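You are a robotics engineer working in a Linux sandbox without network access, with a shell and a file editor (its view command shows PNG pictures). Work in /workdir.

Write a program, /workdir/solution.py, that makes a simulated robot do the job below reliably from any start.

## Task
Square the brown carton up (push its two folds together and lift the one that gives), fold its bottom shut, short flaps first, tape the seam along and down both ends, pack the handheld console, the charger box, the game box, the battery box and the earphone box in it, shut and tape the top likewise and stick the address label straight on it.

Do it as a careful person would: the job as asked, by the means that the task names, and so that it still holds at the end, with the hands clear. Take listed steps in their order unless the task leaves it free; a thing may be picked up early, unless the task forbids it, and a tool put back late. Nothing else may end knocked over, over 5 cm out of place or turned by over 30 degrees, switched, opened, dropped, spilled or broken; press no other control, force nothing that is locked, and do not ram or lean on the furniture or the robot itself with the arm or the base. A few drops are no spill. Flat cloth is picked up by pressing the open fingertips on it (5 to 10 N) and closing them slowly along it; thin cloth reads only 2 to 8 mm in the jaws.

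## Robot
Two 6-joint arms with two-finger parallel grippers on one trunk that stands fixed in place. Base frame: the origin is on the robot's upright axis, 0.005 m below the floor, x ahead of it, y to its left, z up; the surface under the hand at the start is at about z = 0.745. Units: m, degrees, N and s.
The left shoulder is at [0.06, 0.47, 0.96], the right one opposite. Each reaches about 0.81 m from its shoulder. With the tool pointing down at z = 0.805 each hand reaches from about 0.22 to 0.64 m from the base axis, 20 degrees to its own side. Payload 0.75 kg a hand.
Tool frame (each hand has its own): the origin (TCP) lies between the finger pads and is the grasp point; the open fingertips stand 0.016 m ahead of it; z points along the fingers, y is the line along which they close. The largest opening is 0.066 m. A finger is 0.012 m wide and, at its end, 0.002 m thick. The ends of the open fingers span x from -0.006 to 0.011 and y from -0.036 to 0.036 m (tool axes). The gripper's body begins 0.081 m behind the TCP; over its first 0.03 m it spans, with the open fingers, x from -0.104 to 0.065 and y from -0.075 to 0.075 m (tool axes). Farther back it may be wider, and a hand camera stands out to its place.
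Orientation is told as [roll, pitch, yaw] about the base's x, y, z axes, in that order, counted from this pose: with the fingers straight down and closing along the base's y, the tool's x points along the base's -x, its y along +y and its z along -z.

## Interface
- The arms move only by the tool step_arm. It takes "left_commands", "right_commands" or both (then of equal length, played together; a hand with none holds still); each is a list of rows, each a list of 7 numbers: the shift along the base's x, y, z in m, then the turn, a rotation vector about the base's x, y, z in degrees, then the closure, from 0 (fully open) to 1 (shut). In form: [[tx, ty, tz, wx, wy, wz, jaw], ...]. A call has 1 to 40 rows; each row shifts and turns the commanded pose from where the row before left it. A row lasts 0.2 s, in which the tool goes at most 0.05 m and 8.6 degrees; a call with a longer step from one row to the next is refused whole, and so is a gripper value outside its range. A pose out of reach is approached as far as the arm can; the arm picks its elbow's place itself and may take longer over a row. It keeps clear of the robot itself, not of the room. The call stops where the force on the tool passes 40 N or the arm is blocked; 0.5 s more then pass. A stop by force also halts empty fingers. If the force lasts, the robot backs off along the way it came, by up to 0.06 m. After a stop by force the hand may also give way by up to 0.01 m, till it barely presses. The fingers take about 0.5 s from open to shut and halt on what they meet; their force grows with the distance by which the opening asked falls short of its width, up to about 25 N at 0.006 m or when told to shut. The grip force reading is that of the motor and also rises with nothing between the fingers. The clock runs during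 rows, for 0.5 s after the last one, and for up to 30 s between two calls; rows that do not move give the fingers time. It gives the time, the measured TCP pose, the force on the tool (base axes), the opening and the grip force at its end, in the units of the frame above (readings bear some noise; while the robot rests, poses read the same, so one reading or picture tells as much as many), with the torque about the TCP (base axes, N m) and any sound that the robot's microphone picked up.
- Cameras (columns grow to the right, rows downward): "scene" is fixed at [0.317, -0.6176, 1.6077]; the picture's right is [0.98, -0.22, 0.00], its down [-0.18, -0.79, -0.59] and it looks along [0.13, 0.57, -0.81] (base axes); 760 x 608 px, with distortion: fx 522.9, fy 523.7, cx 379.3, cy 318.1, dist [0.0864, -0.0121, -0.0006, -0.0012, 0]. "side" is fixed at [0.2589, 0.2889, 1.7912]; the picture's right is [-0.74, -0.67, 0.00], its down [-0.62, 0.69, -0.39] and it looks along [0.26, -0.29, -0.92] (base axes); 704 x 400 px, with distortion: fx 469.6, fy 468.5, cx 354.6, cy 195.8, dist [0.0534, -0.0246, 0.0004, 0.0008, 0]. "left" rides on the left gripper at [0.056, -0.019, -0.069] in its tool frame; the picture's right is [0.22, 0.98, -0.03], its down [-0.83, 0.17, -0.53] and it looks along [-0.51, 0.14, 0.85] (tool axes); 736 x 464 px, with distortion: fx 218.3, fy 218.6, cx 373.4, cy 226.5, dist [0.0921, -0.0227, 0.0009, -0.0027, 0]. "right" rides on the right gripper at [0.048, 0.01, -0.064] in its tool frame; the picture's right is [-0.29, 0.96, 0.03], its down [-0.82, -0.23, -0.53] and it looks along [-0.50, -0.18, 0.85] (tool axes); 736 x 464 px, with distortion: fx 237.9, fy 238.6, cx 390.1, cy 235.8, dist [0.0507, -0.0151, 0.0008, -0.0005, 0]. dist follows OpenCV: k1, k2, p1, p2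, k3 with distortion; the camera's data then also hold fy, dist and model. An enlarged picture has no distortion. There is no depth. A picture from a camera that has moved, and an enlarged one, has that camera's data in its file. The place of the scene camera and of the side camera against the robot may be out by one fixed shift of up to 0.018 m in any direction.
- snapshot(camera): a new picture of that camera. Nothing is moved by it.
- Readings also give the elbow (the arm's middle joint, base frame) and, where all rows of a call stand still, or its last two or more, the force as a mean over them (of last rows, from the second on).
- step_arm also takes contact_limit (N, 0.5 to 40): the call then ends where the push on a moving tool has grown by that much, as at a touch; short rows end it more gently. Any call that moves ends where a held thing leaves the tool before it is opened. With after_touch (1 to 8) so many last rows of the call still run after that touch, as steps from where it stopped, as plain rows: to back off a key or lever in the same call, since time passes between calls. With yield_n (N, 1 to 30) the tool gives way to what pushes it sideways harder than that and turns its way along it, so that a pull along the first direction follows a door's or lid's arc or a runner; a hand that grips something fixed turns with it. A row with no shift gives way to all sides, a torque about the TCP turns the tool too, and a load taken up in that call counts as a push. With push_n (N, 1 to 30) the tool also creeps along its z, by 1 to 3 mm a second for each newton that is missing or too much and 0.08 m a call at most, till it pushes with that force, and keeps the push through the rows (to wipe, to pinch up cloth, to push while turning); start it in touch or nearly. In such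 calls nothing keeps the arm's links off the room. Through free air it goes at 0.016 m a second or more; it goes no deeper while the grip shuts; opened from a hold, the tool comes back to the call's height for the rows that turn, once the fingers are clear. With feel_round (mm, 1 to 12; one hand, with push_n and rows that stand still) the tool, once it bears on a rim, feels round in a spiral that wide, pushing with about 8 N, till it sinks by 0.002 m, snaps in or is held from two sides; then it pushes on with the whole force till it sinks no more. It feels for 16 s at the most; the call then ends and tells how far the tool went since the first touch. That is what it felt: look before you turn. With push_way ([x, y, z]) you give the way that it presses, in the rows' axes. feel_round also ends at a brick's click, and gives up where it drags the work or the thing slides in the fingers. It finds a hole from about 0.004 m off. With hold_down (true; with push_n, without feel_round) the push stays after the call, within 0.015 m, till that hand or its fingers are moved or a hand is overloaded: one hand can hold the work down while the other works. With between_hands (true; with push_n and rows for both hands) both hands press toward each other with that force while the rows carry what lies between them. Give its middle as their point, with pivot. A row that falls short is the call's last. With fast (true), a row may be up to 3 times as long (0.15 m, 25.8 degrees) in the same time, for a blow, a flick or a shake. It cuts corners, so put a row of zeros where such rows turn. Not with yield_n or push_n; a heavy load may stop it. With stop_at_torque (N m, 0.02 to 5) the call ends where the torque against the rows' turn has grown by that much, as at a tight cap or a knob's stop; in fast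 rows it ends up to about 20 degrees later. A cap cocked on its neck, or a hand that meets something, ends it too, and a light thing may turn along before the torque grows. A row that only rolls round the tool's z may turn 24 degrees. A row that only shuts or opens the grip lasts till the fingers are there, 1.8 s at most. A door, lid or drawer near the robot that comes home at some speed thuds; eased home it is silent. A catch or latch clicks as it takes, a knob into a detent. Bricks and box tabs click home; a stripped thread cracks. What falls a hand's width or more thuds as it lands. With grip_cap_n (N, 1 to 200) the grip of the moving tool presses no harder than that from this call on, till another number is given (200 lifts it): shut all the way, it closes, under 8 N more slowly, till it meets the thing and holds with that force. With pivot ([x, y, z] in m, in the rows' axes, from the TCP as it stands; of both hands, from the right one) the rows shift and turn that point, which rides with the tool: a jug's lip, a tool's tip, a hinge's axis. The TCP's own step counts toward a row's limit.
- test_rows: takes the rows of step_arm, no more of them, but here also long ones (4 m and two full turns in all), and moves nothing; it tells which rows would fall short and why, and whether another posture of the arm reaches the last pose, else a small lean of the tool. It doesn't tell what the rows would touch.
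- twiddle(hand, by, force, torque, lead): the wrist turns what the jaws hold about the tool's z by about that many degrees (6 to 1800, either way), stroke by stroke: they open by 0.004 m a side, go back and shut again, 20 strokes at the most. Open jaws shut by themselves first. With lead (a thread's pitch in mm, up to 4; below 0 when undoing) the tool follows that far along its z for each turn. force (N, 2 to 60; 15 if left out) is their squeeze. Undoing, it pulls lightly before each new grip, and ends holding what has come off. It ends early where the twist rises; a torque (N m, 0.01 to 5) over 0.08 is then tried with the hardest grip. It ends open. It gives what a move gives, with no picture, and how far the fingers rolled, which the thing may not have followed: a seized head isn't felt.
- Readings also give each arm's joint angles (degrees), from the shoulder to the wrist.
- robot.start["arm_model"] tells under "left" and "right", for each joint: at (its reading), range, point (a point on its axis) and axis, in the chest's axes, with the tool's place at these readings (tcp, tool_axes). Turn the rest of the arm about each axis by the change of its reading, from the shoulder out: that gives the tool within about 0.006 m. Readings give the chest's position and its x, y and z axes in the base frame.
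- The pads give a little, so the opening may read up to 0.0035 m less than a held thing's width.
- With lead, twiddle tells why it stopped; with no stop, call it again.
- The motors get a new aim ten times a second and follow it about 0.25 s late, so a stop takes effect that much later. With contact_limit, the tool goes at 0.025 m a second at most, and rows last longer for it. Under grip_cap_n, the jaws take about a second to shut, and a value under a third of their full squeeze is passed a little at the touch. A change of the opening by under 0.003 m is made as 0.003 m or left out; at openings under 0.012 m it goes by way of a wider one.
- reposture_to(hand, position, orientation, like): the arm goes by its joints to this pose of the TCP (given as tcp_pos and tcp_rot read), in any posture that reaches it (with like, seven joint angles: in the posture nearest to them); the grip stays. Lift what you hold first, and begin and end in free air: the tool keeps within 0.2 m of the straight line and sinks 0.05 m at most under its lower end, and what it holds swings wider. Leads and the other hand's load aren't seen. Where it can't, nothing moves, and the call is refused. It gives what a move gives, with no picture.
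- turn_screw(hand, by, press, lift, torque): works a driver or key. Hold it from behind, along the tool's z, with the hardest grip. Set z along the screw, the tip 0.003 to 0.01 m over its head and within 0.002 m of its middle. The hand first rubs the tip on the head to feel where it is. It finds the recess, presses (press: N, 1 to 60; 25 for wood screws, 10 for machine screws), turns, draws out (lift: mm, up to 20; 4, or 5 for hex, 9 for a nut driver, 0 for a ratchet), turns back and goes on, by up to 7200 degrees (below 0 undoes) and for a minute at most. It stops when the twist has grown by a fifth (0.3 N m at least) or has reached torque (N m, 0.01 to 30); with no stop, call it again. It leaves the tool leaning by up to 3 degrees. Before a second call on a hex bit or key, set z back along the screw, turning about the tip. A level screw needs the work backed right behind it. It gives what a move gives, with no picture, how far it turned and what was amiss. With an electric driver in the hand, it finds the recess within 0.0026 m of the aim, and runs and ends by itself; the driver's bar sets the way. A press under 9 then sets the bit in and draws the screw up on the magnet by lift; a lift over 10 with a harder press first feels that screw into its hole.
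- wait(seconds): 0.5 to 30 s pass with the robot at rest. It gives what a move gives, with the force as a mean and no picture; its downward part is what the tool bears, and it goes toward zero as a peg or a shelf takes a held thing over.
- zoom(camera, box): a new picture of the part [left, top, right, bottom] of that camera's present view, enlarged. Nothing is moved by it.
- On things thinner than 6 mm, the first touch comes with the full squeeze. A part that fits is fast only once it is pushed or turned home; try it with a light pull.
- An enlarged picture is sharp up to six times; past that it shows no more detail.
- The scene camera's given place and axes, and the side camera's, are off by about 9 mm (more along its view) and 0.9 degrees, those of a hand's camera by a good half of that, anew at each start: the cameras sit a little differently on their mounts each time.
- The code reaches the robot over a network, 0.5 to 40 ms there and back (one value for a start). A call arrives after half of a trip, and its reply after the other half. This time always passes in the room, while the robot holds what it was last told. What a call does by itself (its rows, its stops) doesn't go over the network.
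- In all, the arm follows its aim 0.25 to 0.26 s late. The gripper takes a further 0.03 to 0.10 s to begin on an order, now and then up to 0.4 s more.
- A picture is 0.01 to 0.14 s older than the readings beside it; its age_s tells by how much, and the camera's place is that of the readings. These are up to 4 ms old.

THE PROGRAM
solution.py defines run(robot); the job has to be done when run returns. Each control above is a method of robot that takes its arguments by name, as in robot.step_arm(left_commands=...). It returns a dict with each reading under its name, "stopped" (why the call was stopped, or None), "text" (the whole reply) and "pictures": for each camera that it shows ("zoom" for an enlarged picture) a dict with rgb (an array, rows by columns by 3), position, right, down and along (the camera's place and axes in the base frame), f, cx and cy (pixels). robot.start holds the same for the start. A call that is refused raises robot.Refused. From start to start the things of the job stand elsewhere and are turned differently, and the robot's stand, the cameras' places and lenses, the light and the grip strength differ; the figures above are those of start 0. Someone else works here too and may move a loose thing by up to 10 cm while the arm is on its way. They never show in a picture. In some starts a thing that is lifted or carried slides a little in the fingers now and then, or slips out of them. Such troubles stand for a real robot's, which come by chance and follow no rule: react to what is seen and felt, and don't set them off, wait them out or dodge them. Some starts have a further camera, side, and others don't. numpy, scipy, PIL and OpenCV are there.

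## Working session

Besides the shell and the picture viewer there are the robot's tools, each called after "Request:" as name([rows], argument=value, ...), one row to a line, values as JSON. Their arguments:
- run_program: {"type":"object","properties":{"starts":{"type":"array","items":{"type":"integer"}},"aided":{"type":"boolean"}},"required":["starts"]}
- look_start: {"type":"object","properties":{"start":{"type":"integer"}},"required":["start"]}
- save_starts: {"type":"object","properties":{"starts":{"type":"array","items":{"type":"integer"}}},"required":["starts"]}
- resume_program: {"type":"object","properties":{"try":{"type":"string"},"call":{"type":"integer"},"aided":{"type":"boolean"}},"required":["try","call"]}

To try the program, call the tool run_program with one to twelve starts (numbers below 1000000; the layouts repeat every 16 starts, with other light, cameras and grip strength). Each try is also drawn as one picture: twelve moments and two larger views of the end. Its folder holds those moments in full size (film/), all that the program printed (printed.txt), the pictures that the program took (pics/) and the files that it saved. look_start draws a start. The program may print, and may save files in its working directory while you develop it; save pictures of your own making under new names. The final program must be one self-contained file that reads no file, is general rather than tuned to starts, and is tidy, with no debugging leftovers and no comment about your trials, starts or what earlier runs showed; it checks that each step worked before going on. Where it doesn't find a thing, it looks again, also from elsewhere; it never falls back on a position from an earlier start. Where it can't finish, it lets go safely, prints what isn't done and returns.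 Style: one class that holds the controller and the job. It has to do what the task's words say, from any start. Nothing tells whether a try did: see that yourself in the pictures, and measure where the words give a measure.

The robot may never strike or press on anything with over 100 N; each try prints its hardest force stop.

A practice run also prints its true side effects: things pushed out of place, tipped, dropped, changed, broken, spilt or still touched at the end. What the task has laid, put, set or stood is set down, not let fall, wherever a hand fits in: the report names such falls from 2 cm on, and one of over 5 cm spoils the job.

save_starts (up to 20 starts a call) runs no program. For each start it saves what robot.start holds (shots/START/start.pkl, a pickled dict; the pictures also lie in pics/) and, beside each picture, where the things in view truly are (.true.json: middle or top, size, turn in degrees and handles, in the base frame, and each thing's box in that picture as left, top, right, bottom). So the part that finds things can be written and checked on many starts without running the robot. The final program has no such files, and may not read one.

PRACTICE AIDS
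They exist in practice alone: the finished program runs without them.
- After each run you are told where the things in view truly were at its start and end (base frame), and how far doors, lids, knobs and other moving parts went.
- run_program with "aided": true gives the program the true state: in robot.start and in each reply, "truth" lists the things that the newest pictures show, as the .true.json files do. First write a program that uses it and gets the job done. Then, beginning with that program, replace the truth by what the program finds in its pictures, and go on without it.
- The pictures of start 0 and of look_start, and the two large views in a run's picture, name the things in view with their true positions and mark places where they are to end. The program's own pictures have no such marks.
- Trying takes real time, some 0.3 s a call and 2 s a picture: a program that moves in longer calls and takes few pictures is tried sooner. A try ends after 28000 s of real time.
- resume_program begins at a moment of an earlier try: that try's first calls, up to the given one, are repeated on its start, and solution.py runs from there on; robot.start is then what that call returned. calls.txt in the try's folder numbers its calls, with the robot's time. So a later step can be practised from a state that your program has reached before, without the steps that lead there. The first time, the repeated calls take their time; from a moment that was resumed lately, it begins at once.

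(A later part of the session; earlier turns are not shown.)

```bash
cd /workdir && cat src/d_job.py | sed -n 1,520p
```

```text
    # ------------------------------------------------------------------ squaring up

    def achieve(self, step, see, done, failure, tries=4):
        """Repeats a step till it is seen to have worked."""
        while not done():
            if not tries:
                raise RuntimeError(failure)
            tries -= 1
            try:
                step()
            except RuntimeError as mishap:
                failure = str(mishap)
                self.withdraw()
            see()

    def pressing(self, hand, place, force=0, toward=0):
        """The aim of nearly shut fingertips on a level surface; they lean out as far as the reach needs, and toward an obstacle."""
        reach = (place - SHOULDER[hand]) * [1, 1, 0] + toward
        return Aim(place, facing(unit(reach), np.interp(np.linalg.norm(reach), (0.47, 0.68), (0, 38))), 0.75, -force * Z)

    def on_table(self, spot, height=0.0):
        """The place above a spot, with the level directions along its heading and to the left of that."""
        return np.array([spot[0], spot[1], self.table + height]), *level(spot[2])

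    def roomiest(self):
        """The spot for the flat carton that leaves the fingers room beside the boards and the tape roll."""
        def room(spot):
            middle, u, away = self.on_table(spot)
            fingers = np.array([middle + along * u + aside * away for along in (-0.125, 0.273) for aside in (-0.038, 0, 0.038)])
            card = outline(np.r_[(middle + 0.075 * u)[:2], spot[2]], (0.375, 0.25), 9)
            gaps = [outside(board, BOARD, points).min() + spare for board in self.boards for points, spare in ((fingers, 0), (card, 0.012))]
            return min(0.024, np.linalg.norm(fingers - roll, axis=1).min() - 0.068, 0.595 - np.linalg.norm(fingers[4] - SHOULDER["right"]), *gaps)

        middle, a, b = self.on_table(self.gun)
        roll, best = middle + ROLL @ np.array([a, b, Z]), np.array([0.46, 0.11, -90])
        spots = best + np.mgrid[-0.08:0.03:0.02, -0.05:0.05:0.004, -20:21:4].reshape(3, -1).T
        merits = [room(spot) - np.sum(((spot - best) * [0.8, 0.8, 0.002]) ** 2) for spot in (self.sleeve[:3], *spots)]
        return self.sleeve[:3] if merits[0] > max(merits) - 0.005 else spots[np.argmax(merits[1:])]

    def make_room(self):
        """Slides the flat carton to where the fingers can get down beside both folds."""
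        def pressing(spot, height, force):
            middle, u, _ = self.on_table(spot, height)
            return self.pressing("left", middle - 0.05 * u, force), self.pressing("right", middle + 0.2 * u, force)

        for _ in range(3):
            start, end = self.sleeve[:3], self.roomiest()
            if np.abs((end - start) * [1, 1, 0.002]).max() < 0.005:
                return
            self.fly(*pressing(start, 0.04, 0))
            self.together([pressing(start, 0.01, 0), *[pressing(spot, 0.01, 5) for spot in np.linspace(start, end, 4)],
                           pressing(end, 0.01, 0), pressing(end, 0.05, 0)], speed=0.05, spin=15)
            self.sleeve[:3] = end
            self.see_sleeve()

    def open_sleeve(self):
        """Pushes the two folds together and lifts the right one, which gives."""
        def at_folds(apart, height, force=0, lift=0.0):
            middle, u, _ = self.on_table(start, height)
            return (Aim(middle - (0.117 + apart) * u + lift / 10 * Z, facing(u, 12), 0, force * u - min(force, 10) * Z),
                    Aim(middle + (0.267 + apart) * u + (lift + 0.001) * Z, facing(-u, -8), 0, -force * u - min(force, 3) * Z))

        def opened(angle, force, share):
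            middle, u, _ = self.on_table(start + share * (end - start))
            foot, top = middle - 0.117 * u + max(0.003, angle / 10000) * Z, middle + 0.117 * u + 0.15 * lean(u, Z, angle) - 0.006 * Z
            way = unit(top - foot)
            return Aim(foot, facing(u, max(12, angle - 48)), 0, force * way), Aim(top, facing(-u, np.interp(angle, (30, 80), (-8, 10))), 0, -force * way)

        self.make_room()
        start, end = self.sleeve[:3].copy(), np.array([0.465, np.clip(self.sleeve[1] - 0.03, 0.04, 0.08), -90])
        self.fly(*at_folds(0.006, 0.08))
        self.fly(*at_folds(0.006, 0.02), speed=0.1)
        self.together([at_folds(0.006, 0.001), [Aim(push=-5 * Z)] * 2], speed=0.03)
        heights = [self.pose(hand).place[2] - 0.001 for hand in HANDS]
        if max(heights) > min(self.table + 0.005, min(heights) + 0.0035):
            raise RuntimeError("the fingers are not down beside the folds")
        self.table = np.mean(heights)
        self.together([at_folds(0, 0.001, 2), at_folds(0, 0.001, 22)], speed=0.03)
        self.together([at_folds(0, 0.001, force, lift) for force, lift in ((26, 0.006), (30, 0.012), (34, 0.016))], speed=0.015)
        self.together([opened(*stage) for stage in ((8, 24, 0), (12, 18, 0), (20, 14, 0))], speed=0.04, spin=15)
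        if np.linalg.norm(self.pose("left").place - self.pose("right").place) < 0.36:
            raise RuntimeError("a fold has slipped from the fingers")
        self.together([opened(*stage) for stage in ((30, 10, 0), (40, 8, 0.1), (55, 7, 0.6), (70, 6, 1), (82, 5, 1))], speed=0.04, spin=15)
        self.call("wait", seconds=3)
        self.together([opened(*stage) for stage in ((65, 2, 1), (50, 1, 1), (36, 0, 1))], speed=0.05)
        self.move(self.shifted("left", 0.1 * Z + 0.02 * Y), self.shifted("right", 0.06 * Z - 0.03 * Y))
        self.sleeve = np.r_[end, 32]

    def square_sleeve(self):
        """Holds the lowest flap down and bends the walls past square, so that they spring back to square."""
        middle, u, away = self.on_table(self.sleeve)
        flap, holding = middle - 0.113 * away + 0.03 * u, facing(away, 49)

        def at_wall(angle, off=0.0):
            return Aim(middle + (0.116 + off) * u + 0.15 * lean(u, Z, angle) - np.interp(angle, (32, 44), (0.009, 0.018)) * lean(u, Z, max(angle, 90)),
                       facing(-u, np.interp(angle, (55, 125), (8, 45))), 0)

        angle = self.sleeve[3]
        self.fly([Aim(flap - 0.05 * away + 0.14 * Z, holding), Aim(flap - 0.012 * away + 0.03 * Z)], at_wall(angle + 8, 0.035))
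        self.move([Aim(flap + 0.016 * Z), Aim(flap + 0.01 * Z, push=-13 * Z)], at_wall(angle, 0.012), speed=0.05)
        self.move(right=[at_wall(a) for a in np.linspace(angle, 139, 14)], speed=0.08)
        self.call("wait", seconds=5)
        self.move(right=[at_wall(a) for a in np.linspace(130, 70, 7)])
        self.move([Aim(flap + 0.02 * Z, push=0), Aim(flap + 0.08 * Z - 0.025 * away), Aim(flap + 0.17 * Z - 0.07 * away)], self.shifted("right", 0.05 * u + 0.05 * Z))
        self.sleeve[3] = 88

    def stand_up(self):
        """Takes the lying carton by its upper near flap and stands it on its far end."""
        middle, u, away = self.on_table(self.sleeve)
        edge = middle + (self.rim - DEEP / 2) * away
        flap, axes = middle + SHORT * lean(u, Z, self.sleeve[3]) + 0.002 * Z - 0.1 * away - 0.015 * u, tool(lean(away, u, 32), Z)

        def carried(angle, lift):
            end, _, across = self.on_table(ABREAST)
            share = angle / 90
            turned = turn((share * (ABREAST[2] - self.sleeve[2]) + 10 * np.sin(np.pi * share)) * Z) @ turn(-1.02 * angle * u)
            return Aim(edge + share * (end - (SHORT / 2 + 0.009) * across - edge) + lift * Z + turned @ (flap - edge), turned @ axes)

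        self.fly([Aim(flap - 0.06 * away + 0.07 * Z, axes, 0.2), Aim(flap - 0.046 * away)])
        self.move(Aim(flap), speed=0.07)
        self.clasp("left", "the flap", 0.004, 0.003)
        self.move([carried(*stage) for stage in ((15, 0), (40, 0), (65, 0.01), (90, 0.03))])
        self.move(carried(90, 0.003), speed=0.05)
        self.release("left")
        self.move(self.shifted("left", 0.05 * Z - 0.04 * u, 0.2))

    # ------------------------------------------------------------------ flaps

    def fold_short_flaps(self):
        """Folds both short flaps at once, then bends them far in so that they stay down."""
        if self.rim == LOW:
            self.bring_to(ABREAST, 2.2)
        middle, e, _ = self.on_table(self.carton, self.rim - 0.002)

        def spread(angle):
            inward = level(self.carton[2] + np.interp(angle, (8, 25), (self.carton[3], 0)))[0]
            return [Aim(middle - side * LONG / 2 * e + 0.058 * lean(Z, side * inward, angle) - 0.005 * lean(side * inward, -Z, angle),
                        facing(side * inward, np.interp(angle, (15, 50), (86, 60))), 0) for side in (1, -1)]

        def pointed(angle, radius=0.055):
            tilt = np.interp(angle, (90, 150), (25, 12))
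            return [Aim(middle - LONG / 2 * way + radius * lean(Z, way, angle) - 0.002 * lean(way, -Z, angle) + 0.02 * np.cross(Z, e),
                        turn(15 * e) @ tool(lean(-Z, way, tilt), -e), 1) for way in (e, -e)]

        self.fly(*[[aim._replace(place=aim.place + 0.05 * Z), aim] for aim in spread(-30)])
        self.together([spread(angle) for angle in range(-15, 40, 10)], speed=0.025)
        self.together([spread(angle) for angle in (*range(45, 100, 10), 95, 95, 70, 45, 20)], speed=0.06)
        self.fly(*pointed(0, 0.085))
        self.together([pointed(angle) for angle in range(20, 151, 10)], speed=0.06)
        self.call("wait", seconds=8)
        self.together([pointed(angle) for angle in range(135, 0, -20)])
        self.carton[3:6] = 0, 84, 84

    def clamp(self, spot, height, apart=0.0, force=0):
        """The aims of the shut hands against the carton's end walls; they lean clear of upright short flaps, and the right one rolls back as far as its reach needs."""
        middle, e, _ = self.on_table(spot, height)

        def against(way, tilt, roll):
            return Aim(middle - (LONG / 2 + 0.004 + apart) * way, turn(roll * e) @ tool(lean(-Z, way, tilt), -e), 1, force * way)

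        rolls = np.arange(12, 61, 4)
        bends = [inverse("right", *against(-e, 44, roll)[:2])[2] for roll in rolls]
        return against(e, 24 if self.carton[4] > 45 else 44, -10), against(-e, 44, np.interp(58, bends, rolls))

    def slide_to(self, spot):
        """Slides and turns the carton between both hands."""
        start, height = self.carton[:3], min(self.rim - 0.023, 0.135)
        self.fly(*map(list, zip(self.clamp(start, height + 0.13, 0.025), self.clamp(start, height, 0.018))))
        self.together([self.clamp(start, height), *[self.clamp(at, height, 0, 10) for at in np.linspace(start, spot, 8)],
                       self.clamp(spot, height), self.clamp(spot, height, 0.02)], speed=0.06, spin=25)
        self.carton[:3] = spot
        self.fly(*self.clamp(spot, height + 0.13, 0.025))

    def bring_to(self, spot, slack=1.0):
        def there():
            return np.all(np.abs(self.carton[:3] - spot) / slack < (0.011, 0.011, 3.5))

        self.achieve(partial(self.slide_to, spot), self.see_carton, there, "the carton does not slide into place")

    def aslant(self):
        """The spot for taping: clear of the gun's board and of the robot's bench, and so near that the right shoulder can lift the gun at both ends."""
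        for y in np.arange(0.414, 0.5, 0.003):
            reach = np.array([np.sqrt(max(0.3 ** 2, 0.535 ** 2 - y ** 2)), y])
            spot = np.r_[SHOULDER["right"][:2] + reach, heading(reach) - 90]
            if outside(self.boards[0], BOARD, outline(spot, (LONG, SHORT))).min() > 0.02:
                break
        return spot

    def fold_long_flaps(self):
        """Folds both long flaps at once and holds them down till their creases have set."""
        middle, e, across = self.on_table(self.carton, self.rim + 0.002)

        def spread(angle, off=0.0):
            return [Aim(middle + along * e - (SHORT / 2 + off) * way + FLAP * lean(Z, way, angle) - 0.022 * lean(Z, way, max(angle, 17 - tilt) + 13),
                        facing(way, tilt), 0) for way, along, tilt in ((-across, -0.062, 58), (across, -0.015, 27))]

        first = min(self.carton[6:]) - 5
        self.fly(*[[aim._replace(place=aim.place + 0.035 * Z), aim] for aim in spread(first, 0.02)])
        self.together([spread(angle) for angle in np.linspace(first, 90, 16)] + [[Aim(push=-10 * Z)] * 2], speed=0.06)
        self.call("wait", seconds=8)
        self.together([[Aim(push=0)] * 2] + [spread(angle) for angle in (70, 45, 20)])
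        self.carton[6:] = 45

    # ------------------------------------------------------------------ tape

    def at_gun(self, tilt, height=0.0, back=0.0, jaw=None, leaning=0):
        """The aim at which the right hand, tilted toward the roller, has the handle of the lying gun; it may lean away from the label feeder."""
        middle, a, b = self.on_table(self.gun, 0.037 + height)
        axes = turn(-leaning * a) @ tool(lean(-Z, a, tilt), -b)
        return Aim(middle + GRIP @ np.array([a, b, Z]) - leaning / 4000 * b - back * lean(-Z, a, tilt), axes, jaw)

    def take_gun(self, tilt):
        self.fly(right=[self.at_gun(tilt, 0.1, 0.07, 0.45, 9), self.at_gun(tilt, 0.02, 0.07, 0.45, 9)])
        self.see_gun(glance=True)
        self.fly(right=self.at_gun(tilt, 0, 0.07, 0.45, 9), speed=0.1)
        self.move(right=[self.at_gun(tilt, 0, 0, 0.45, 9), self.at_gun(tilt, 0, 0, 0.58, 8), self.at_gun(tilt)], speed=0.06, spin=12)
        self.clasp("right", "the tape gun", 0.0217, 0.003)
        hand, (middle, a, b) = self.pose("right"), self.on_table(self.gun, 0.037)
        self.held = (middle - hand.place) @ hand.axes, hand.axes.T @ np.column_stack([a, b, Z])
        self.load["right"] = GUN_WEIGHT / 2

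    def shift_gun(self, by):
        """Lays the gun so far (x, y, heading) from where it lies."""
        self.take_gun(5)
        self.move(right=self.at_gun(5, 0.008))
        self.gun[:3] += by
        self.gun_shift += by
        self.move(right=self.at_gun(5, 0.008), speed=0.04, spin=12)
        self.leave_gun(5)

    def see_gun_in_hand(self):
        hand = self.pose("right")
        place, axes = hand.place + hand.axes @ self.held[0], hand.axes @ self.held[1]
        self.fly(self.vantage("left", np.array([0.4, 0.1, 1.08]), place))
        found, score = fit(self.look(place, 0.18, HANDS), partial(loose_shape, gun_body(), place, axes), np.zeros(6), (0.025, 0.003, 0.012, 2, 20, 2))
        if score < 0.15:
            raise RuntimeError("the tape gun has slipped")
        self.held = (place + axes @ found[:3] - hand.place) @ hand.axes, self.held[1] @ turn(found[3:])

    def rolling(self, along, height, tilt, push=0 * Z):
        """The aim that sets the gun's roller so far along the seam and above the rim, with its handle tilted toward the near end."""
        middle, e, across = self.on_table(self.carton, self.rim + height)
        gun = np.column_stack([lean(-Z, e, tilt), lean(e, Z, tilt), -across])
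        axes = gun @ self.held[1].T
        roller = middle + along * e
        place = roller - gun @ ROLLER - axes @ self.held[0]
        torque = (np.cross(roller - place, push) + np.cross(roller + gun @ (0.7 * ROLL - ROLLER) - place, GUN_WEIGHT * Z)) @ across
< truncated lines 249-280 >
... across) = self.pose("right"), self.on_table(self.carton)
        along = (hand.place + hand.axes @ (self.held[0] + self.held[1] @ ROLLER) - middle) @ e
        clear = self.rolling(along, 0.05, np.interp(along, (-0.15, 0.15), (20, -10)))
        for nearer in (0, 0.04, 0.08):
            with suppress(RuntimeError):
                self.move(right=clear._replace(place=clear.place - nearer * across))
                break
        self.fly(self.shifted("left", 0.07 * Z + 0.03 * Y))
        self.fly(right=[self.rolling(0.15, 0.06, -10), self.upending(1, 0.1), self.upending(1, 0.02)])
        self.load["right"] = GUN_WEIGHT / 2
        self.move(right=[self.upending(share, 0.004) for share in np.linspace(1, 0, 6)], speed=0.06, spin=25)
        self.leave_gun(tilt)

    def roll_tape(self):
        """Rolls tape up the far end, along the seam and down the near end, while the left hand holds the flaps shut."""
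        middle, e, across = self.on_table(self.carton, self.rim + 0.006)
        astride, aside = middle - 0.05 * e, middle - 0.045 * e + 0.057 * across
        self.fly(Aim(astride + 0.08 * Z, facing(e, 35), 0), self.rolling(0.14, -0.05, -45))
        self.move([Aim(astride + 0.02 * Z), Aim(astride, push=-14 * Z)], speed=0.06)
        pace = dict(speed=0.04, spin=20)
        self.move([Aim(), Aim(push=6 * e - 14 * Z)], [self.rolling(0.125, -0.052, -45), self.rolling(0.125, -0.052, -45, -7 * e)], **pace)
        self.move(right=self.rolling(0.125, 0.004, -45, -7 * e), **pace)
        self.move(Aim(push=-14 * Z), [self.rolling(0.128, 0.006, -40), self.rolling(0.125, 0.028, -20), self.rolling(0.092, 0.026, 8)], **pace)
        self.move(right=[self.rolling(0.092, 0.016, 10), self.rolling(0.092, 0.016, 10, -8 * Z)], **pace)
        self.move(right=self.rolling(0.112, 0.016, 10, -7 * Z), **pace)
        self.move(right=[self.rolling(0.114, 0.026, 10), self.rolling(0.092, 0.026, 10), self.rolling(0.092, 0.016, 10, -8 * Z)], **pace)
        self.move(right=self.rolling(0.05, 0.016, 10, -8 * Z), **pace)
        self.move(Aim(astride + 0.03 * Z, push=0), speed=0.05)
        self.fly(Aim(aside + 0.03 * Z, facing(lean(across, -e, 25), -35), 0.4))
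        self.move([Aim(aside + 0.003 * Z), Aim(aside, push=-15 * Z)], speed=0.05)
        self.move(right=[self.rolling(-0.06, 0.016, 15, -8 * Z), self.rolling(-0.095, 0.016, 22, -8 * Z)], **pace)
        self.move(right=[self.rolling(-0.12, 0.016, 28, -7 * Z), self.rolling(-0.134, 0.006, 42), self.rolling(-0.135, -0.022, 54)], **pace)
        self.move(Aim(push=-7 * e - 16 * Z), self.rolling(-0.125, -0.024, 56, 7 * e), **pace)
        self.move(right=self.rolling(-0.125, -0.004, 56, 7 * e), **pace)
        self.move(right=[self.rolling(-0.135, -0.004, 54), self.rolling(-0.135, -0.022, 54), self.rolling(-0.125, -0.024, 56, 7 * e)], **pace)
        self.move(right=self.rolling(-0.125, -0.052, 56, 7 * e), **pace)
        self.move(right=[self.rolling(-0.125, -0.052, 45, 6 * e), self.rolling(-0.127, -0.052, 33, 4 * e)], **pace)
        self.move(Aim(push=-14 * Z), self.rolling(-0.15, -0.05, 33), **pace)
        self.carton[4:] = 90

    def leave_gun(self, tilt):
        self.load["right"] = 0
        self.move(right=self.at_gun(tilt), speed=0.03)
        self.grip("right", 0.58)
        self.move(right=[self.at_gun(tilt, 0, 0, 0.5, 9), self.at_gun(tilt, 0, 0.07, 0.5, 9), self.at_gun(tilt, 0.1, 0.07, 0.5, 9)], spin=15)

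    # ------------------------------------------------------------------ packing

    def lay_down(self):
        """Lifts the carton between both hands, at its centre of gravity, and rolls it onto its far wall."""
        def rolled(spot, roll, height, apart=0.0, force=0):
            middle, e, _ = self.on_table(spot, height)
            return [Aim(middle - (LONG / 2 + 0.003 + apart) * way, turn(roll * e) @ tool(lean(-Z, way, 56), -e), 1, force * way) for way in (e, -e)]

        self.bring_to(ABREAST)
        start, end = self.carton[:3] - 0.004 * X, ABREAST + 0.03 * X
        self.fly(*map(list, zip(rolled(start, 25, 0.22, 0.04), rolled(start, 66, 0.135, 0.025), rolled(start, 66, 0.113, 0.02))))
        self.together([rolled(start, 66, 0.113), rolled(start, 66, 0.113, 0, 20), rolled(start, 66, 0.13, 0, 20)], speed=0.05)
        self.together([rolled(end, roll, 0.15, 0, 20) for roll in range(51, -25, -15)], spin=25)
        self.together([rolled(end, -24, 0.081, 0, 20), rolled(end, -24, 0.081), rolled(end, -24, 0.081, 0.012), rolled(end, -20, 0.11, 0.025)], speed=0.05)
        self.fly(*rolled(end, -10, 0.21, 0.04))
        self.sleeve = np.r_[end + 0.012 * X, 90]

    def splay_long_flaps(self):
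        """Bends the long flaps far out, to make room for the hand."""
        def pulling(angle, radius=0.058):
            middle, e, across = self.on_table(self.carton, self.rim + 0.002)
            return [Aim(middle + 0.012 * e + SHORT / 2 * way + radius * lean(Z, way, angle), axes, 1) for way, axes in
                    ((across, tool(lean(-Z, e, 30) + 0.22 * across, lean(across, e, 30))), (-across, tool(lean(-Z, -e, 28), across)))]

        self.bring_to(ABREAST, 1.4)
        self.fly(*pulling(-15, 0.11))
        self.together([pulling(angle) for angle in np.linspace(-25, 112, 11)], speed=0.08)
        self.call("wait", seconds=8)
        self.together([pulling(angle) for angle in (100, 70, 40)] + [pulling(20, 0.12)])
        self.carton[6:] = -65

    def grasp_height(self, name):
        """How far above an item's foot the fingertips take it."""
        return max(0.006, size_of(name, self.items[name])[2] - 0.016)

    def gap_to_others(self, name, points):
        return min((outside(item, size_of(other, item), points).min() for other, item in self.items.items() if other != name), default=1)

    def gap_to_wall(self, points):
        foot, _, beyond = self.on_table(self.wall)
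        return np.min((foot - points) @ beyond)

    def grasp_of(self, name, spot):
        """The roomiest upright grasp of an item at a spot: how much room it leaves, and the tool's axes."""
        middle, size = self.on_table(spot, 0.012)[0], size_of(name, self.items[name])
        grasps = []
        for quarter in range(0, 4, 1 if size[0] == size[1] else 2):
            a, b = level(spot[2] + 90 * quarter)
            fingers = [middle + i * 0.012 * a + j * 0.045 * b for i in (-1, 1) for j in (-1, 1)]
            body = [middle + 0.115 * a, middle - 0.065 * a, middle + 0.08 * b, middle - 0.08 * b]
            room = [(leeway(inverse("left", middle + lift * Z, tool(-Z, b))) - 4) / 500 for lift in (0, 0.07)]
            room += [middle[0] - 0.06 * abs(b[0]) - 0.215, outside(self.carton, (0.25, 0.32), body).min()]
            room += [self.gap_to_wall(body) - 0.015, self.gap_to_others(name, fingers) + 0.01]
            grasps.append((min(room) + a[0] / 1000, tool(-Z, b)))
        return max(grasps, key=lambda grasp: grasp[0])

    def handy_spot(self, name):
        """The nearest spot at which an item can be grasped, and whether other items are in its way there."""
        item = self.items[name]
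        if self.grasp_of(name, item)[0] > 0:
            return item[:3], False
        blocked = []
        for far in np.arange(0.02, 0.25, 0.02):
            if blocked and far > np.linalg.norm(blocked[0] - item[:3]) + 0.03:
                break
            for spot in item[:3] + far * level(np.arange(0, 360, 20))[0]:
                if self.grasp_of(name, spot)[0] > 0.012:
                    if all(self.gap_to_others(name, outline(at, size_of(name, item))) > 0 for at in np.linspace(spot, item[:3], 8, endpoint=False)):
                        return spot, False
                    blocked.append(spot)
        return (blocked + [item[:3]])[0], True

    def drag(self, name, spot):
        """Slides an item to a spot under the left fingertips."""
        item = self.items[name]
        start, end = (self.on_table(at, item[4] + size_of(name, item)[2] + 0.002)[0] for at in (item, spot))
        pressing = partial(self.pressing, "left", toward=0.6 * level(self.wall[2])[1] * (self.gap_to_wall(start) < 0.11))
        self.fly(pressing(start + 0.06 * Z))
        self.move([pressing(start), pressing(start, 8), pressing(end, 8), pressing(end), pressing(end + 0.05 * Z)], speed=0.05)

    def pick(self, name):
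        """Takes an item up in the left hand."""
        def over(height, jaw=0.0):
            item = self.items[name]
            return Aim(self.on_table(item, item[4] + self.grasp_height(name) + height)[0], turn((item[2] - first) * Z) @ axes, jaw)

        first, axes = self.items[name][2], self.grasp_of(name, self.items[name])[1]
        high = over(0.14).place
        self.fly([Aim(high + 0.04 * unit(SHOULDER["left"] + 0.3 * X - high), axes, 0), over(0.065)])
        self.items[name], score = self.fit_item([self.eye_view("left")], name, self.items[name], (0.015, 0.015, 12, 0.02, 0.001))
        if score < 0.25:
            raise RuntimeError(f"the {name} is no longer where it was")
        self.fly(over(0.035), speed=0.08)
        self.move(over(0), speed=0.04)
        if self.pose("left").place[2] > over(0.005).place[2]:
            raise RuntimeError(f"the fingers are not down beside the {name}")
        self.clasp("left", f"the {name}", size_of(name, self.items[name])[1], 0.007, 14)
        self.move(over(0.065, 1), speed=0.08)

    def stow(self, name):
        """Sets the held item down in its berth. In an end berth the hand leans, to clear the short flap."""
        along, aside = ITEMS[name][2]
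        floor = 0.004 + sum(size_of(other, item)[2] for other, item in self.packed.items() if ITEMS[other][2] == (along, aside))
        middle, e, across = self.on_table(self.carton, self.grasp_height(name))

        def over(along, height, tilt, share=1.0):
            return Aim(middle + along * e + share * aside * across + height * Z, tool(lean(-Z, e, tilt), -e))

        tilt = 24 * np.sign(along)
        way_in = [over(-0.03, 0.21, 15, 0), over(-0.01, 0.15, 0, 0.3), over(0.95 * along, 0.105, tilt, 0.6), over(along, floor + 0.04, tilt)]
        self.fly([Aim(middle - 0.25 * e + 0.21 * Z), way_in[0]])
        self.move(way_in[1:], speed=0.08)
        self.move(over(along, floor + abs(tilt) / 1600, tilt), speed=0.04)
        self.items[name][[0, 1, 2, 4]] = *over(along, 0, 0).place[:2], self.carton[2] + 90, floor + 0.002
        self.release("left")
        self.move(way_in[::-1])

    def pack_next(self):
        """Packs an item that can be grasped, or slides one to where it can."""
        self.bring_to(ABREAST, 2.2)
        spots = {name: self.handy_spot(name) for name in self.items}
        name = min(spots, key=lambda name: spots[name][1])
        if np.any(spots[name][0] != self.items[name][:3]):
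            self.drag(name, spots[name][0])
        else:
            self.pick(name)
            self.stow(name)

    # ------------------------------------------------------------------ label

    def at_label(self, spot, height, pitch, back=0.0, jaw=None):
        """The aim at which the right hand, from the right, pinches the near corner of a label that lies level at a spot."""
        middle, a, b = self.on_table(spot, height)
        return Aim(middle - 0.049 * a - 0.023 * b - back * lean(b, -Z, 10), tool(lean(lean(b, a, -16), -Z, pitch), Z), jaw)

    def label_spot(self):
        return self.carton[:3] - 0.029 * level(self.carton[2])[1]

    def fetch_label(self):
        """Peels the label off its feeder and holds it over its place."""
        self.see_label()
        pitch = np.interp(self.label[0], (0.28, 0.37), (44, 30))
        self.fly(right=[self.at_label(self.label, height, pitch, 0.04, 0) for height in (0.18, 0.12)])
        self.see_label(glance=True)
        self.fly(right=[self.at_label(self.label, height, pitch, 0.04, 0.65) for height in (0.12, 0.083)], speed=0.1)
        self.move(right=self.at_label(self.label, 0.083, pitch), speed=0.04)
        self.grip("right", 1)
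        self.move(right=self.at_label(self.label, 0.14, pitch), speed=0.025)
        self.move(right=self.at_label(self.label, 0.26, 30))
        self.fly(right=[self.at_label((0.5, -0.28, -10), 0.26, 25), *[self.at_label(self.label_spot(), height, 6) for height in (0.24, 0.18)]], speed=0.12)

    def see_label_at(self, height, droop):
        """How far (x, y, heading) from its place the label is, which hangs or lies at about that height; None if it is not there."""
        spot = self.label_spot()
        at = self.on_table(spot, height)[0]
        self.fly(self.vantage("left", at + [-0.05, 0.19, 0.17], at))
        found, score = fit(self.look(at, 0.12, ["left"]), label_shape, [*spot, at[2], droop, 0], (0.025, 0.025, 20, 0.006, droop, droop / 2))
        return found[:3] - spot if score > 0.3 else None

    def stick_label(self):
        """Lays the label along the seam, holds it with the left hand while the right lets go, and presses it down all over."""
        def see():
            self.label_miss = self.see_label_at(0.18, 22)

        self.bring_to((0.445, 0.01, -67))
        self.achieve(self.fetch_label, see, lambda: self.label_miss is not None, "the label does not come off its feeder")
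        swing = np.array([0, 0.002, 2.7])  # as the drooping label flattens out
        spot, (middle, e, _) = self.label_spot() - self.label_miss - swing, self.on_table(self.label_spot(), self.rim + 0.005)
        self.fly(Aim(middle + 0.04 * e + 0.11 * Z, facing(e, 30), 0.3), self.at_label(spot, 0.17, 6))
        self.move(right=self.at_label(spot, 0.12, 6), speed=0.03)
        self.move([Aim(middle + 0.04 * e), Aim(push=-6 * Z)], speed=0.05)
        self.grip("right", 0.85)
        self.move(right=self.at_label(spot, 0.122, 6, 0.04), speed=0.02)
        self.fly(right=[self.at_label(spot, 0.14, 20, 0.06), self.at_label(spot + [0, -0.15, 0], 0.22, 45, 0.06)])
        for jaw, first in ((0.2, 0.048), (0.7, -0.048)):
            for along in np.linspace(first, -first, 7):
                self.move([self.shifted("left", 0.012 * Z), Aim(middle + along * e + 0.012 * Z, jaw=jaw), Aim(middle + along * e), Aim(push=-8 * Z)], speed=0.06)
        self.move(self.shifted("left", 0.06 * Z))
        self.see_carton(0, 0)
        miss = self.see_label_at(self.rim + 0.003, 0)
        if miss is None or abs(miss[2]) > 6:
            raise RuntimeError("the label does not lie straight on the carton")

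    def tidy_up(self):
        """Slides the gun back to where it lay, if it had to be shifted, and takes the hands clear."""
        self.see_gun()
        self.achieve(lambda: self.shift_gun(-self.gun_shift), self.see_gun, lambda: np.hypot(*self.gun_shift[:2]) < 0.012, "the tape gun is out of place")

    # ------------------------------------------------------------------ the whole job

    def steps(self):
        """The names of the job's steps, each with what does it."""
        def until(*arguments):
            return partial(self.achieve, *arguments)
```

```bash
cd /workdir && sed -n 245,285p src/d_job.py; sed -n 515,560p src/d_job.py
```

```text
        axes = gun @ self.held[1].T
        roller = middle + along * e
        place = roller - gun @ ROLLER - axes @ self.held[0]
        torque = (np.cross(roller - place, push) + np.cross(roller + gun @ (0.7 * ROLL - ROLLER) - place, GUN_WEIGHT * Z)) @ across
        return Aim(place, turn(GUN_GIVE * (torque - np.clip(torque, -GUN_HOLD, GUN_HOLD)) * across) @ axes, 1, push)

    def upending(self, share, lift=0.0):
        """The aim that tips the gun up about its roller, at its place on the board: a weak grip cannot hold it level."""
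        middle, a, b = self.on_table(self.gun, 0.037 + lift)
        lying, toe = np.column_stack([a, b, Z]), ROLLER + [0.008, -0.008, -0.029]
        gun = turn(-share ** 2 * (20 + self.gun[2]) * Z) @ turn(45 * share * b) @ turn(55 * share ** 2 * a) @ lying
        axes = gun @ self.held[1].T
        return Aim(middle + (lying - gun) @ toe - axes @ self.held[0], axes, 1, 0)

    def tape(self):
        """Fetches the gun, tapes the seam and lays the gun back."""
        tilt = 28 if self.rim == TALL else 34
        self.bring_to(self.aslant())
        self.see_gun()
        handy = np.r_[self.gun[:2] + max(0, 0.425 - self.gun[0]) * level(self.gun[2])[0][:2], min(self.gun[2], 3)]
        if handy[0] > self.gun[0] + 0.008 or handy[2] < self.gun[2] - 5:
            self.shift_gun(handy - self.gun[:3])
        self.take_gun(tilt)
        self.move(right=[self.upending(share) for share in np.linspace(0.2, 1, 5)], spin=25)
        self.load["right"] = GUN_WEIGHT
        try:
            self.move(right=self.upending(1, 0.1))
            self.fly(right=self.rolling(0.15, 0.03, -12))
            self.see_gun_in_hand()
            self.roll_tape()
        finally:
            if self.width("right") > 0.015:
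                self.return_gun(tilt)

    def return_gun(self, tilt):
        hand, (middle, e, across) = self.pose("right"), self.on_table(self.carton)
        along = (hand.place + hand.axes @ (self.held[0] + self.held[1] @ ROLLER) - middle) @ e
        clear = self.rolling(along, 0.05, np.interp(along, (-0.15, 0.15), (20, -10)))
        for nearer in (0, 0.04, 0.08):
            with suppress(RuntimeError):
                self.move(right=clear._replace(place=clear.place - nearer * across))

    def steps(self):
        """The names of the job's steps, each with what does it."""
        def until(*arguments):
            return partial(self.achieve, *arguments)

        def shutting(end):
            yield f"fold the {end}'s short flaps", until(self.fold_short_flaps, partial(self.see_carton, short=90), lambda: min(self.carton[4:6]) > 70, "a short flap stays up")
            yield f"turn the {end}'s seam toward the gun", lambda: self.bring_to(self.aslant())
            yield f"fold the {end}'s long flaps", until(self.fold_long_flaps, partial(self.see_carton, long=110), lambda: min(self.carton[6:]) > 25, "a long flap stays up")
            yield f"tape the {end}", until(self.tape, self.see_tape, lambda: self.taped[self.rim], "the tape has gaps", 3)

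        yield "survey the room", self.survey
        yield "find the things", self.find_things
        yield "open the carton", until(self.open_sleeve, self.see_sleeve, lambda: self.sleeve[3] > 20, "the carton stays flat")
        yield "square it up", until(self.square_sleeve, self.see_sleeve, lambda: self.sleeve[3] > 78, "the walls spring back")
        yield "stand it up", until(self.stand_up, self.see_rest, lambda: self.upright, "the carton does not stand")
        yield from shutting("bottom")
        yield "turn it over", until(lambda: self.lay_down() if self.upright else self.stand_up(), self.see_rest, lambda: self.upright and self.rim == LOW, "the carton does not turn", 6)
        yield "spread the top flaps", until(self.splay_long_flaps, partial(self.see_carton, long=70), lambda: max(self.carton[6:]) < -45, "a long flap stays up")
        yield "find the items", self.see_items
        yield "pack them", until(self.pack_next, self.see_packing, lambda: len(self.packed) == len(ITEMS), "an item does not go in", 18)
        yield from shutting("top")
        yield "stick the label on", self.stick_label
        yield "put the gun back", self.tidy_up

    def run(self):
        names, steps = zip(*self.steps())
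        for done, step in enumerate(steps):
            try:
                step()
            except (RuntimeError, self.robot.Refused) as failure:
                print(f"Stopped because {failure}. Not done: {', '.join(names[done:])}.")
                self.withdraw()
                return
        print("The carton is packed, taped and labelled.")
```

```bash
cd /workdir && cat src/c_see.py; cat tmp/x3.py
```

```text
    def vantage(self, hand, eye, at):
        """The aim at which the hand's camera looks from one place at another."""
        _, picture, (place, axes) = self.first[hand]
        way = unit(at - eye)
        turned = tool(way, np.cross(Z, way)) @ tool(picture["along"] @ axes, Y).T
        return Aim(eye - turned @ ((picture["position"] - place) @ axes), turned, 0, 0)

    def survey(self):
        """Learns where the hands and the cameras truly are."""
        self.fly(*[Aim(np.array([0.33, 0.35 * SIDE[hand], 1.05]), DOWN) for hand in HANDS])
        shots = []
        for posture in SURVEY:
            self.fly(*[Aim(*forward(hand, MIRROR[hand] * posture)[:2]) for hand in HANDS])
            shots += [self.shoot(hand) for hand in HANDS]
        self.fly(*[Aim(np.array([0.25, 0.52 * SIDE[hand], 1.05]), DOWN) for hand in HANDS])
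        for camera in self.fixed:
            shots.append(self.shoot(camera))
            shots += [self.shoot(camera, np.array(at), 0.2) for at in ((0.8, 0.04, 0.87), (0.5, 0.42, 0.75), (0.42, -0.32, 0.78), (0.45, 0.03, 0.75))]
        agreeing = self.adjust(shots)
        for hand, other in (HANDS, HANDS[::-1]):
            if agreeing[hand] < 200:
                self.watch_fingers(hand, other)

    def watch_fingers(self, hand, other):
        """Finds the joints' offsets of a hand whose camera is dazzled, by where the other cameras see its fingers."""
        slopes, misses, noise, at = [], [], np.repeat([0.002, 0.03], 3), np.array([0.45, 0.04 * SIDE[hand], 0.88])
        for yaw, tilt in ((0, 70), (0, 35), (45, 25), (90, 35), (90, 70), (115, 55)):
            self.fly(**{hand: Aim(at, facing(level(yaw * SIDE[other])[0], tilt)), other: self.vantage(other, at + [-0.08, 0.24 * SIDE[other], 0.2], at - 0.05 * Z)})
            arm = self.pose(hand)
            found = fit(self.look(arm.place, 0.1, [other]), partial(loose_shape, fingers_body(), *arm[:2]), np.zeros(6), np.repeat([0.03, 8], 3))[0]
            slopes.append(np.radians(jacobian(arm).T))
            misses.append(np.r_[arm.axes @ found[:3], arm.axes @ np.radians(found[3:])])
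        self.offset[hand] += least_squares(lambda by: np.r_[((slopes @ by - misses) / noise).ravel(), by / PLAY], np.zeros(6), loss="cauchy").x
        self.take_over(hand)
        self.fly(**{hand: self.shifted(hand, 0.15 * (Z + SIDE[hand] * Y))})

    def eye_view(self, hand):
        return without_fingers(self.view(*self.shoot(hand)), self.pose(hand), self.width(hand))

    def look(self, at, half, hands):
        """Views of a place from some hands and from the fixed cameras."""
        return [self.eye_view(hand) for hand in hands] + [self.view(*self.shoot(camera, at, half)) for camera in self.fixed]

    def looks(self, at, half, eyes, glance=False):
        """Ever new sets of views of a place, each with how much more widely to search. A glance, from where the hands are, may come first."""
        if glance:
            yield self.look(at, half, eyes), 0
        for step, wider in ((0 * Z, 0), (0.08 * X, 0.04), (0.08 * Z, 0.12)):
            self.fly(**{hand: self.vantage(hand, eye + step, at) for hand, eye in eyes.items()})
            yield self.look(at, half + wider, eyes), wider

    def find(self, what, shape, guess, spread, sure, eyes, glance=False):
        """The parameters of a shape that fits fresh views with a sure score."""
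        lines = shape(np.array([guess], float))[0].reshape(-1, 3)
        at = (lines.min(0) + lines.max(0)) / 2
        for views, wider in self.looks(at, max(0.16, np.linalg.norm(lines - at, axis=1).max()), eyes, glance):
            found, score = fit(views, shape, guess, np.r_[spread[:3] + wider * np.array([1, 1, 200]), spread[3:]])
            if score > sure:
                return found
        raise RuntimeError(f"{what} is not to be seen")

    def see_sleeve(self, glance=False):
        self.sleeve = self.find("the carton", partial(sleeve_shape, rim=self.rim), [*self.sleeve, self.table], (0.12, 0.16, 35, 60, 0.003), 0.12, BOTH_EYES, glance)[:4]
        self.sleeve[3] = max(self.sleeve[3], 2)

    def see_carton(self, short=10, long=10):
        """Finds the standing carton, whose short and long flaps may be so many degrees from where they are expected."""
        shape = partial(carton_shape, table=self.table, rim=self.rim)
        self.carton = self.find("the carton", shape, self.carton, (0.11, 0.11, 25, 12, short, short, long, long), 0.14, BOTH_EYES)
        self.carton[4:] = np.clip(self.carton[4:], -90, 90)

    def see_rest(self):
        """Finds out whether the squared carton lies or stands, and on which end."""
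        rim = LOW if self.taped[TALL] else TALL
        ends = [(rim, 0)] + [(TALL, 90)] * self.taped[TALL]
        for views, wider in self.looks(self.on_table(ABREAST, 0.09)[0], 0.2, BOTH_EYES):
            reach = (0.12 + wider, 0.12 + wider, 35)
            fits = [fit(views, partial(sleeve_shape, rim=rim), [*self.sleeve, self.table], (*reach, 15, 0.003))]
            fits += [fit(views, partial(carton_shape, table=self.table, rim=height), [*ABREAST, 0] + [flaps] * 4, (*reach, 15, 10, 10, 10, 10)) for height, flaps in ends]
            best = np.argmax([score for _, score in fits])
            found, score = fits[best]
            if score > 0.14:
                if best:
                    self.carton, self.rim, self.upright = found, ends[best - 1][0], True
                else:
                    self.sleeve, self.rim, self.upright = found[:4], rim, False
                return
        raise RuntimeError("the carton is not to be seen")

    def see_tape(self):
        """Looks whether tape lies all along the seam and down both ends."""
        self.see_carton(long=50)
        middle, e, across = self.on_table(self.carton, self.rim)
        self.fly(self.vantage("left", middle - 0.23 * e + 0.06 * across + 0.17 * Z, middle + 0.06 * e),
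                 self.vantage("right", middle + 0.23 * e - 0.105 * across + 0.1 * Z, middle + 0.04 * e))
        places = [(middle + along * e + 0.004 * Z, Z) for along in np.linspace(-0.103, 0.103, 15)]
        places += [(middle + (LONG / 2 + 0.002) * way - depth * Z, way) for way in (e, -e) for depth in (0.008, 0.023, 0.038)]
        contrasts = [tape_contrast(self.eye_view(hand), *map(np.array, zip(*places)), across) for hand in HANDS]
        self.taped[self.rim] = bool(np.nanmin(np.fmax(*contrasts)) > 0.2)

    def see_gun(self, glance=False):
        shape = partial(rigid_shape, gun_body())
        self.gun = self.find("the tape gun", shape, self.gun, (0.14, 0.14, 35, 0.012), 0.22, RIGHT_EYE, glance)

    def see_label(self, glance=False):
        shape = partial(rigid_shape, feeder_body())
        self.label = self.find("the label", shape, self.label, (0.14, 0.14, 35, 0.015), 0.3, RIGHT_EYE, glance)

    def fit_item(self, views, name, guess, spread):
        """An item's spot, scale and foot height near a guess, and the fit's score."""
        return fit(views, partial(item_shape, name=name, table=self.table), guess, spread)

    def in_carton(self, item):
        return self.upright and outside(self.carton, (LONG, SHORT), item) < 0

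    def see_items(self, *views):
        """Finds the items not yet known to be packed, by their colours or where they were last, from more and more places."""
        last, self.items, views, at = self.items, {}, list(views), np.array([0.5, 0.35, self.table + 0.025])
        for sweep, targets in enumerate(SWEEPS):
            for target in targets:
                self.fly(self.vantage("left", np.array([0.2 + 0.3 * target[0], 0.21 + 0.5 * target[1], 1.13]), np.r_[target, at[2]]))
                views.append(self.eye_view("left"))
            fixed = self.look(at + 0.05 * Y, 0.27 + 0.1 * sweep, [])
            for name, (size, hue, _) in ITEMS.items():
                if name not in (*self.packed, *self.items):
                    spots, reach = patches(views + fixed, hue, at, (0.33, 0.35 + 0.15 * sweep), 3), 0.025 + size[0] / 8
                    fits = [self.fit_item(views + fixed, name, (*spot, 0, 1, 0.005), (reach, reach, 90, 0.1, 0.006)) for spot in spots]
                    fits += [self.fit_item(views[:1], name, last[name], (0.025, 0.025, 25, 0.02, 0.005))] if name in last and self.in_carton(last[name]) else []
                    item, score = max(fits, key=lambda found: found[1])
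                    if score > 0.25:
                        (self.packed if self.in_carton(item) else self.items)[name] = item
            if len(self.items) + len(self.packed) == len(ITEMS):
                return
        self.packed.update({name: item for name, item in last.items() if self.in_carton(item) and name not in (*self.packed, *self.items)})
        if not self.items and len(self.packed) < len(ITEMS):
            raise RuntimeError("an item is not to be seen")

    def see_packing(self):
        """Finds the carton, which items are in it, and where the others are."""
        self.see_carton()
        middle, e, _ = self.on_table(self.carton, 0.23)
        self.fly(Aim(middle - 0.05 * e, tool(lean(-Z, e, 14), -e), 0))
        self.see_items(self.eye_view("left"))

    def find_things(self):
        """Finds the label, the gun and the table's height, the items, the two boards, the wall on the left and the flat carton."""
        self.see_label()
        self.gun[3] = self.label[3] - 0.046
        self.see_gun()
        self.table = (self.label[3] + self.gun[3]) / 2 - 0.06
        self.see_items()
        top = block((*np.divide(BOARD, -2), 0), (*np.divide(BOARD, 2), 0.008))[:1]
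        shape = partial(rigid_shape, (edges_of(top[None])[0], top))
        self.boards = [self.find("a board", shape, [*np.mean([thing[:2] for thing in things], 0), 0, self.table], (0.09, 0.09, 90, 0.002), 0.2, eye, True)
                       for things, eye in (((self.gun, self.label), RIGHT_EYE), (self.items.values(), LEFT_EYE))]
        face, foot = swept(-0.3 * X[None], 0.3 * X, 0.3 * Z), [0.6, 0.64, 0, self.table]
        self.wall = fit(self.look(self.on_table(foot)[0], 0.27, ["left"]), partial(rigid_shape, (face[:, :2], face)), foot, (0.04, 0.16, 25, 0.002))[0]
        self.see_sleeve()
exec(open('/workdir/tools/looks.py').read())
ims=[]
for f in sys.argv[1:]:
    d=look(glob.glob('/workdir/runs/'+f.replace('/','/look_')+'*')[0]); c=d['state']['carton']; e,l=level(c[2]); m=np.r_[c[:2],d['state']['table']+d['state']['rim']]
    for v in d['views']:
        row=[]
        for P,n in ((grid(m-.114*e-.04*Z,Z,l,.04,.08,.0008),-e),(grid(m+.004*Z,e,l,.114,.08,.0008),Z),(grid(m+.114*e-.04*Z,-Z,l,.04,.08,.0008),e)):
            im,seen=resample(v,P); row.append(im*seen[...,None]*(unit(v.place-P[50,50])@n>.1))
        ims.append(np.hstack(row)[...,::-1].copy())
mont(ims,'/workdir/tmp/v.png',int(os.environ.get('C',3)),float(os.environ.get('S',1)))
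```

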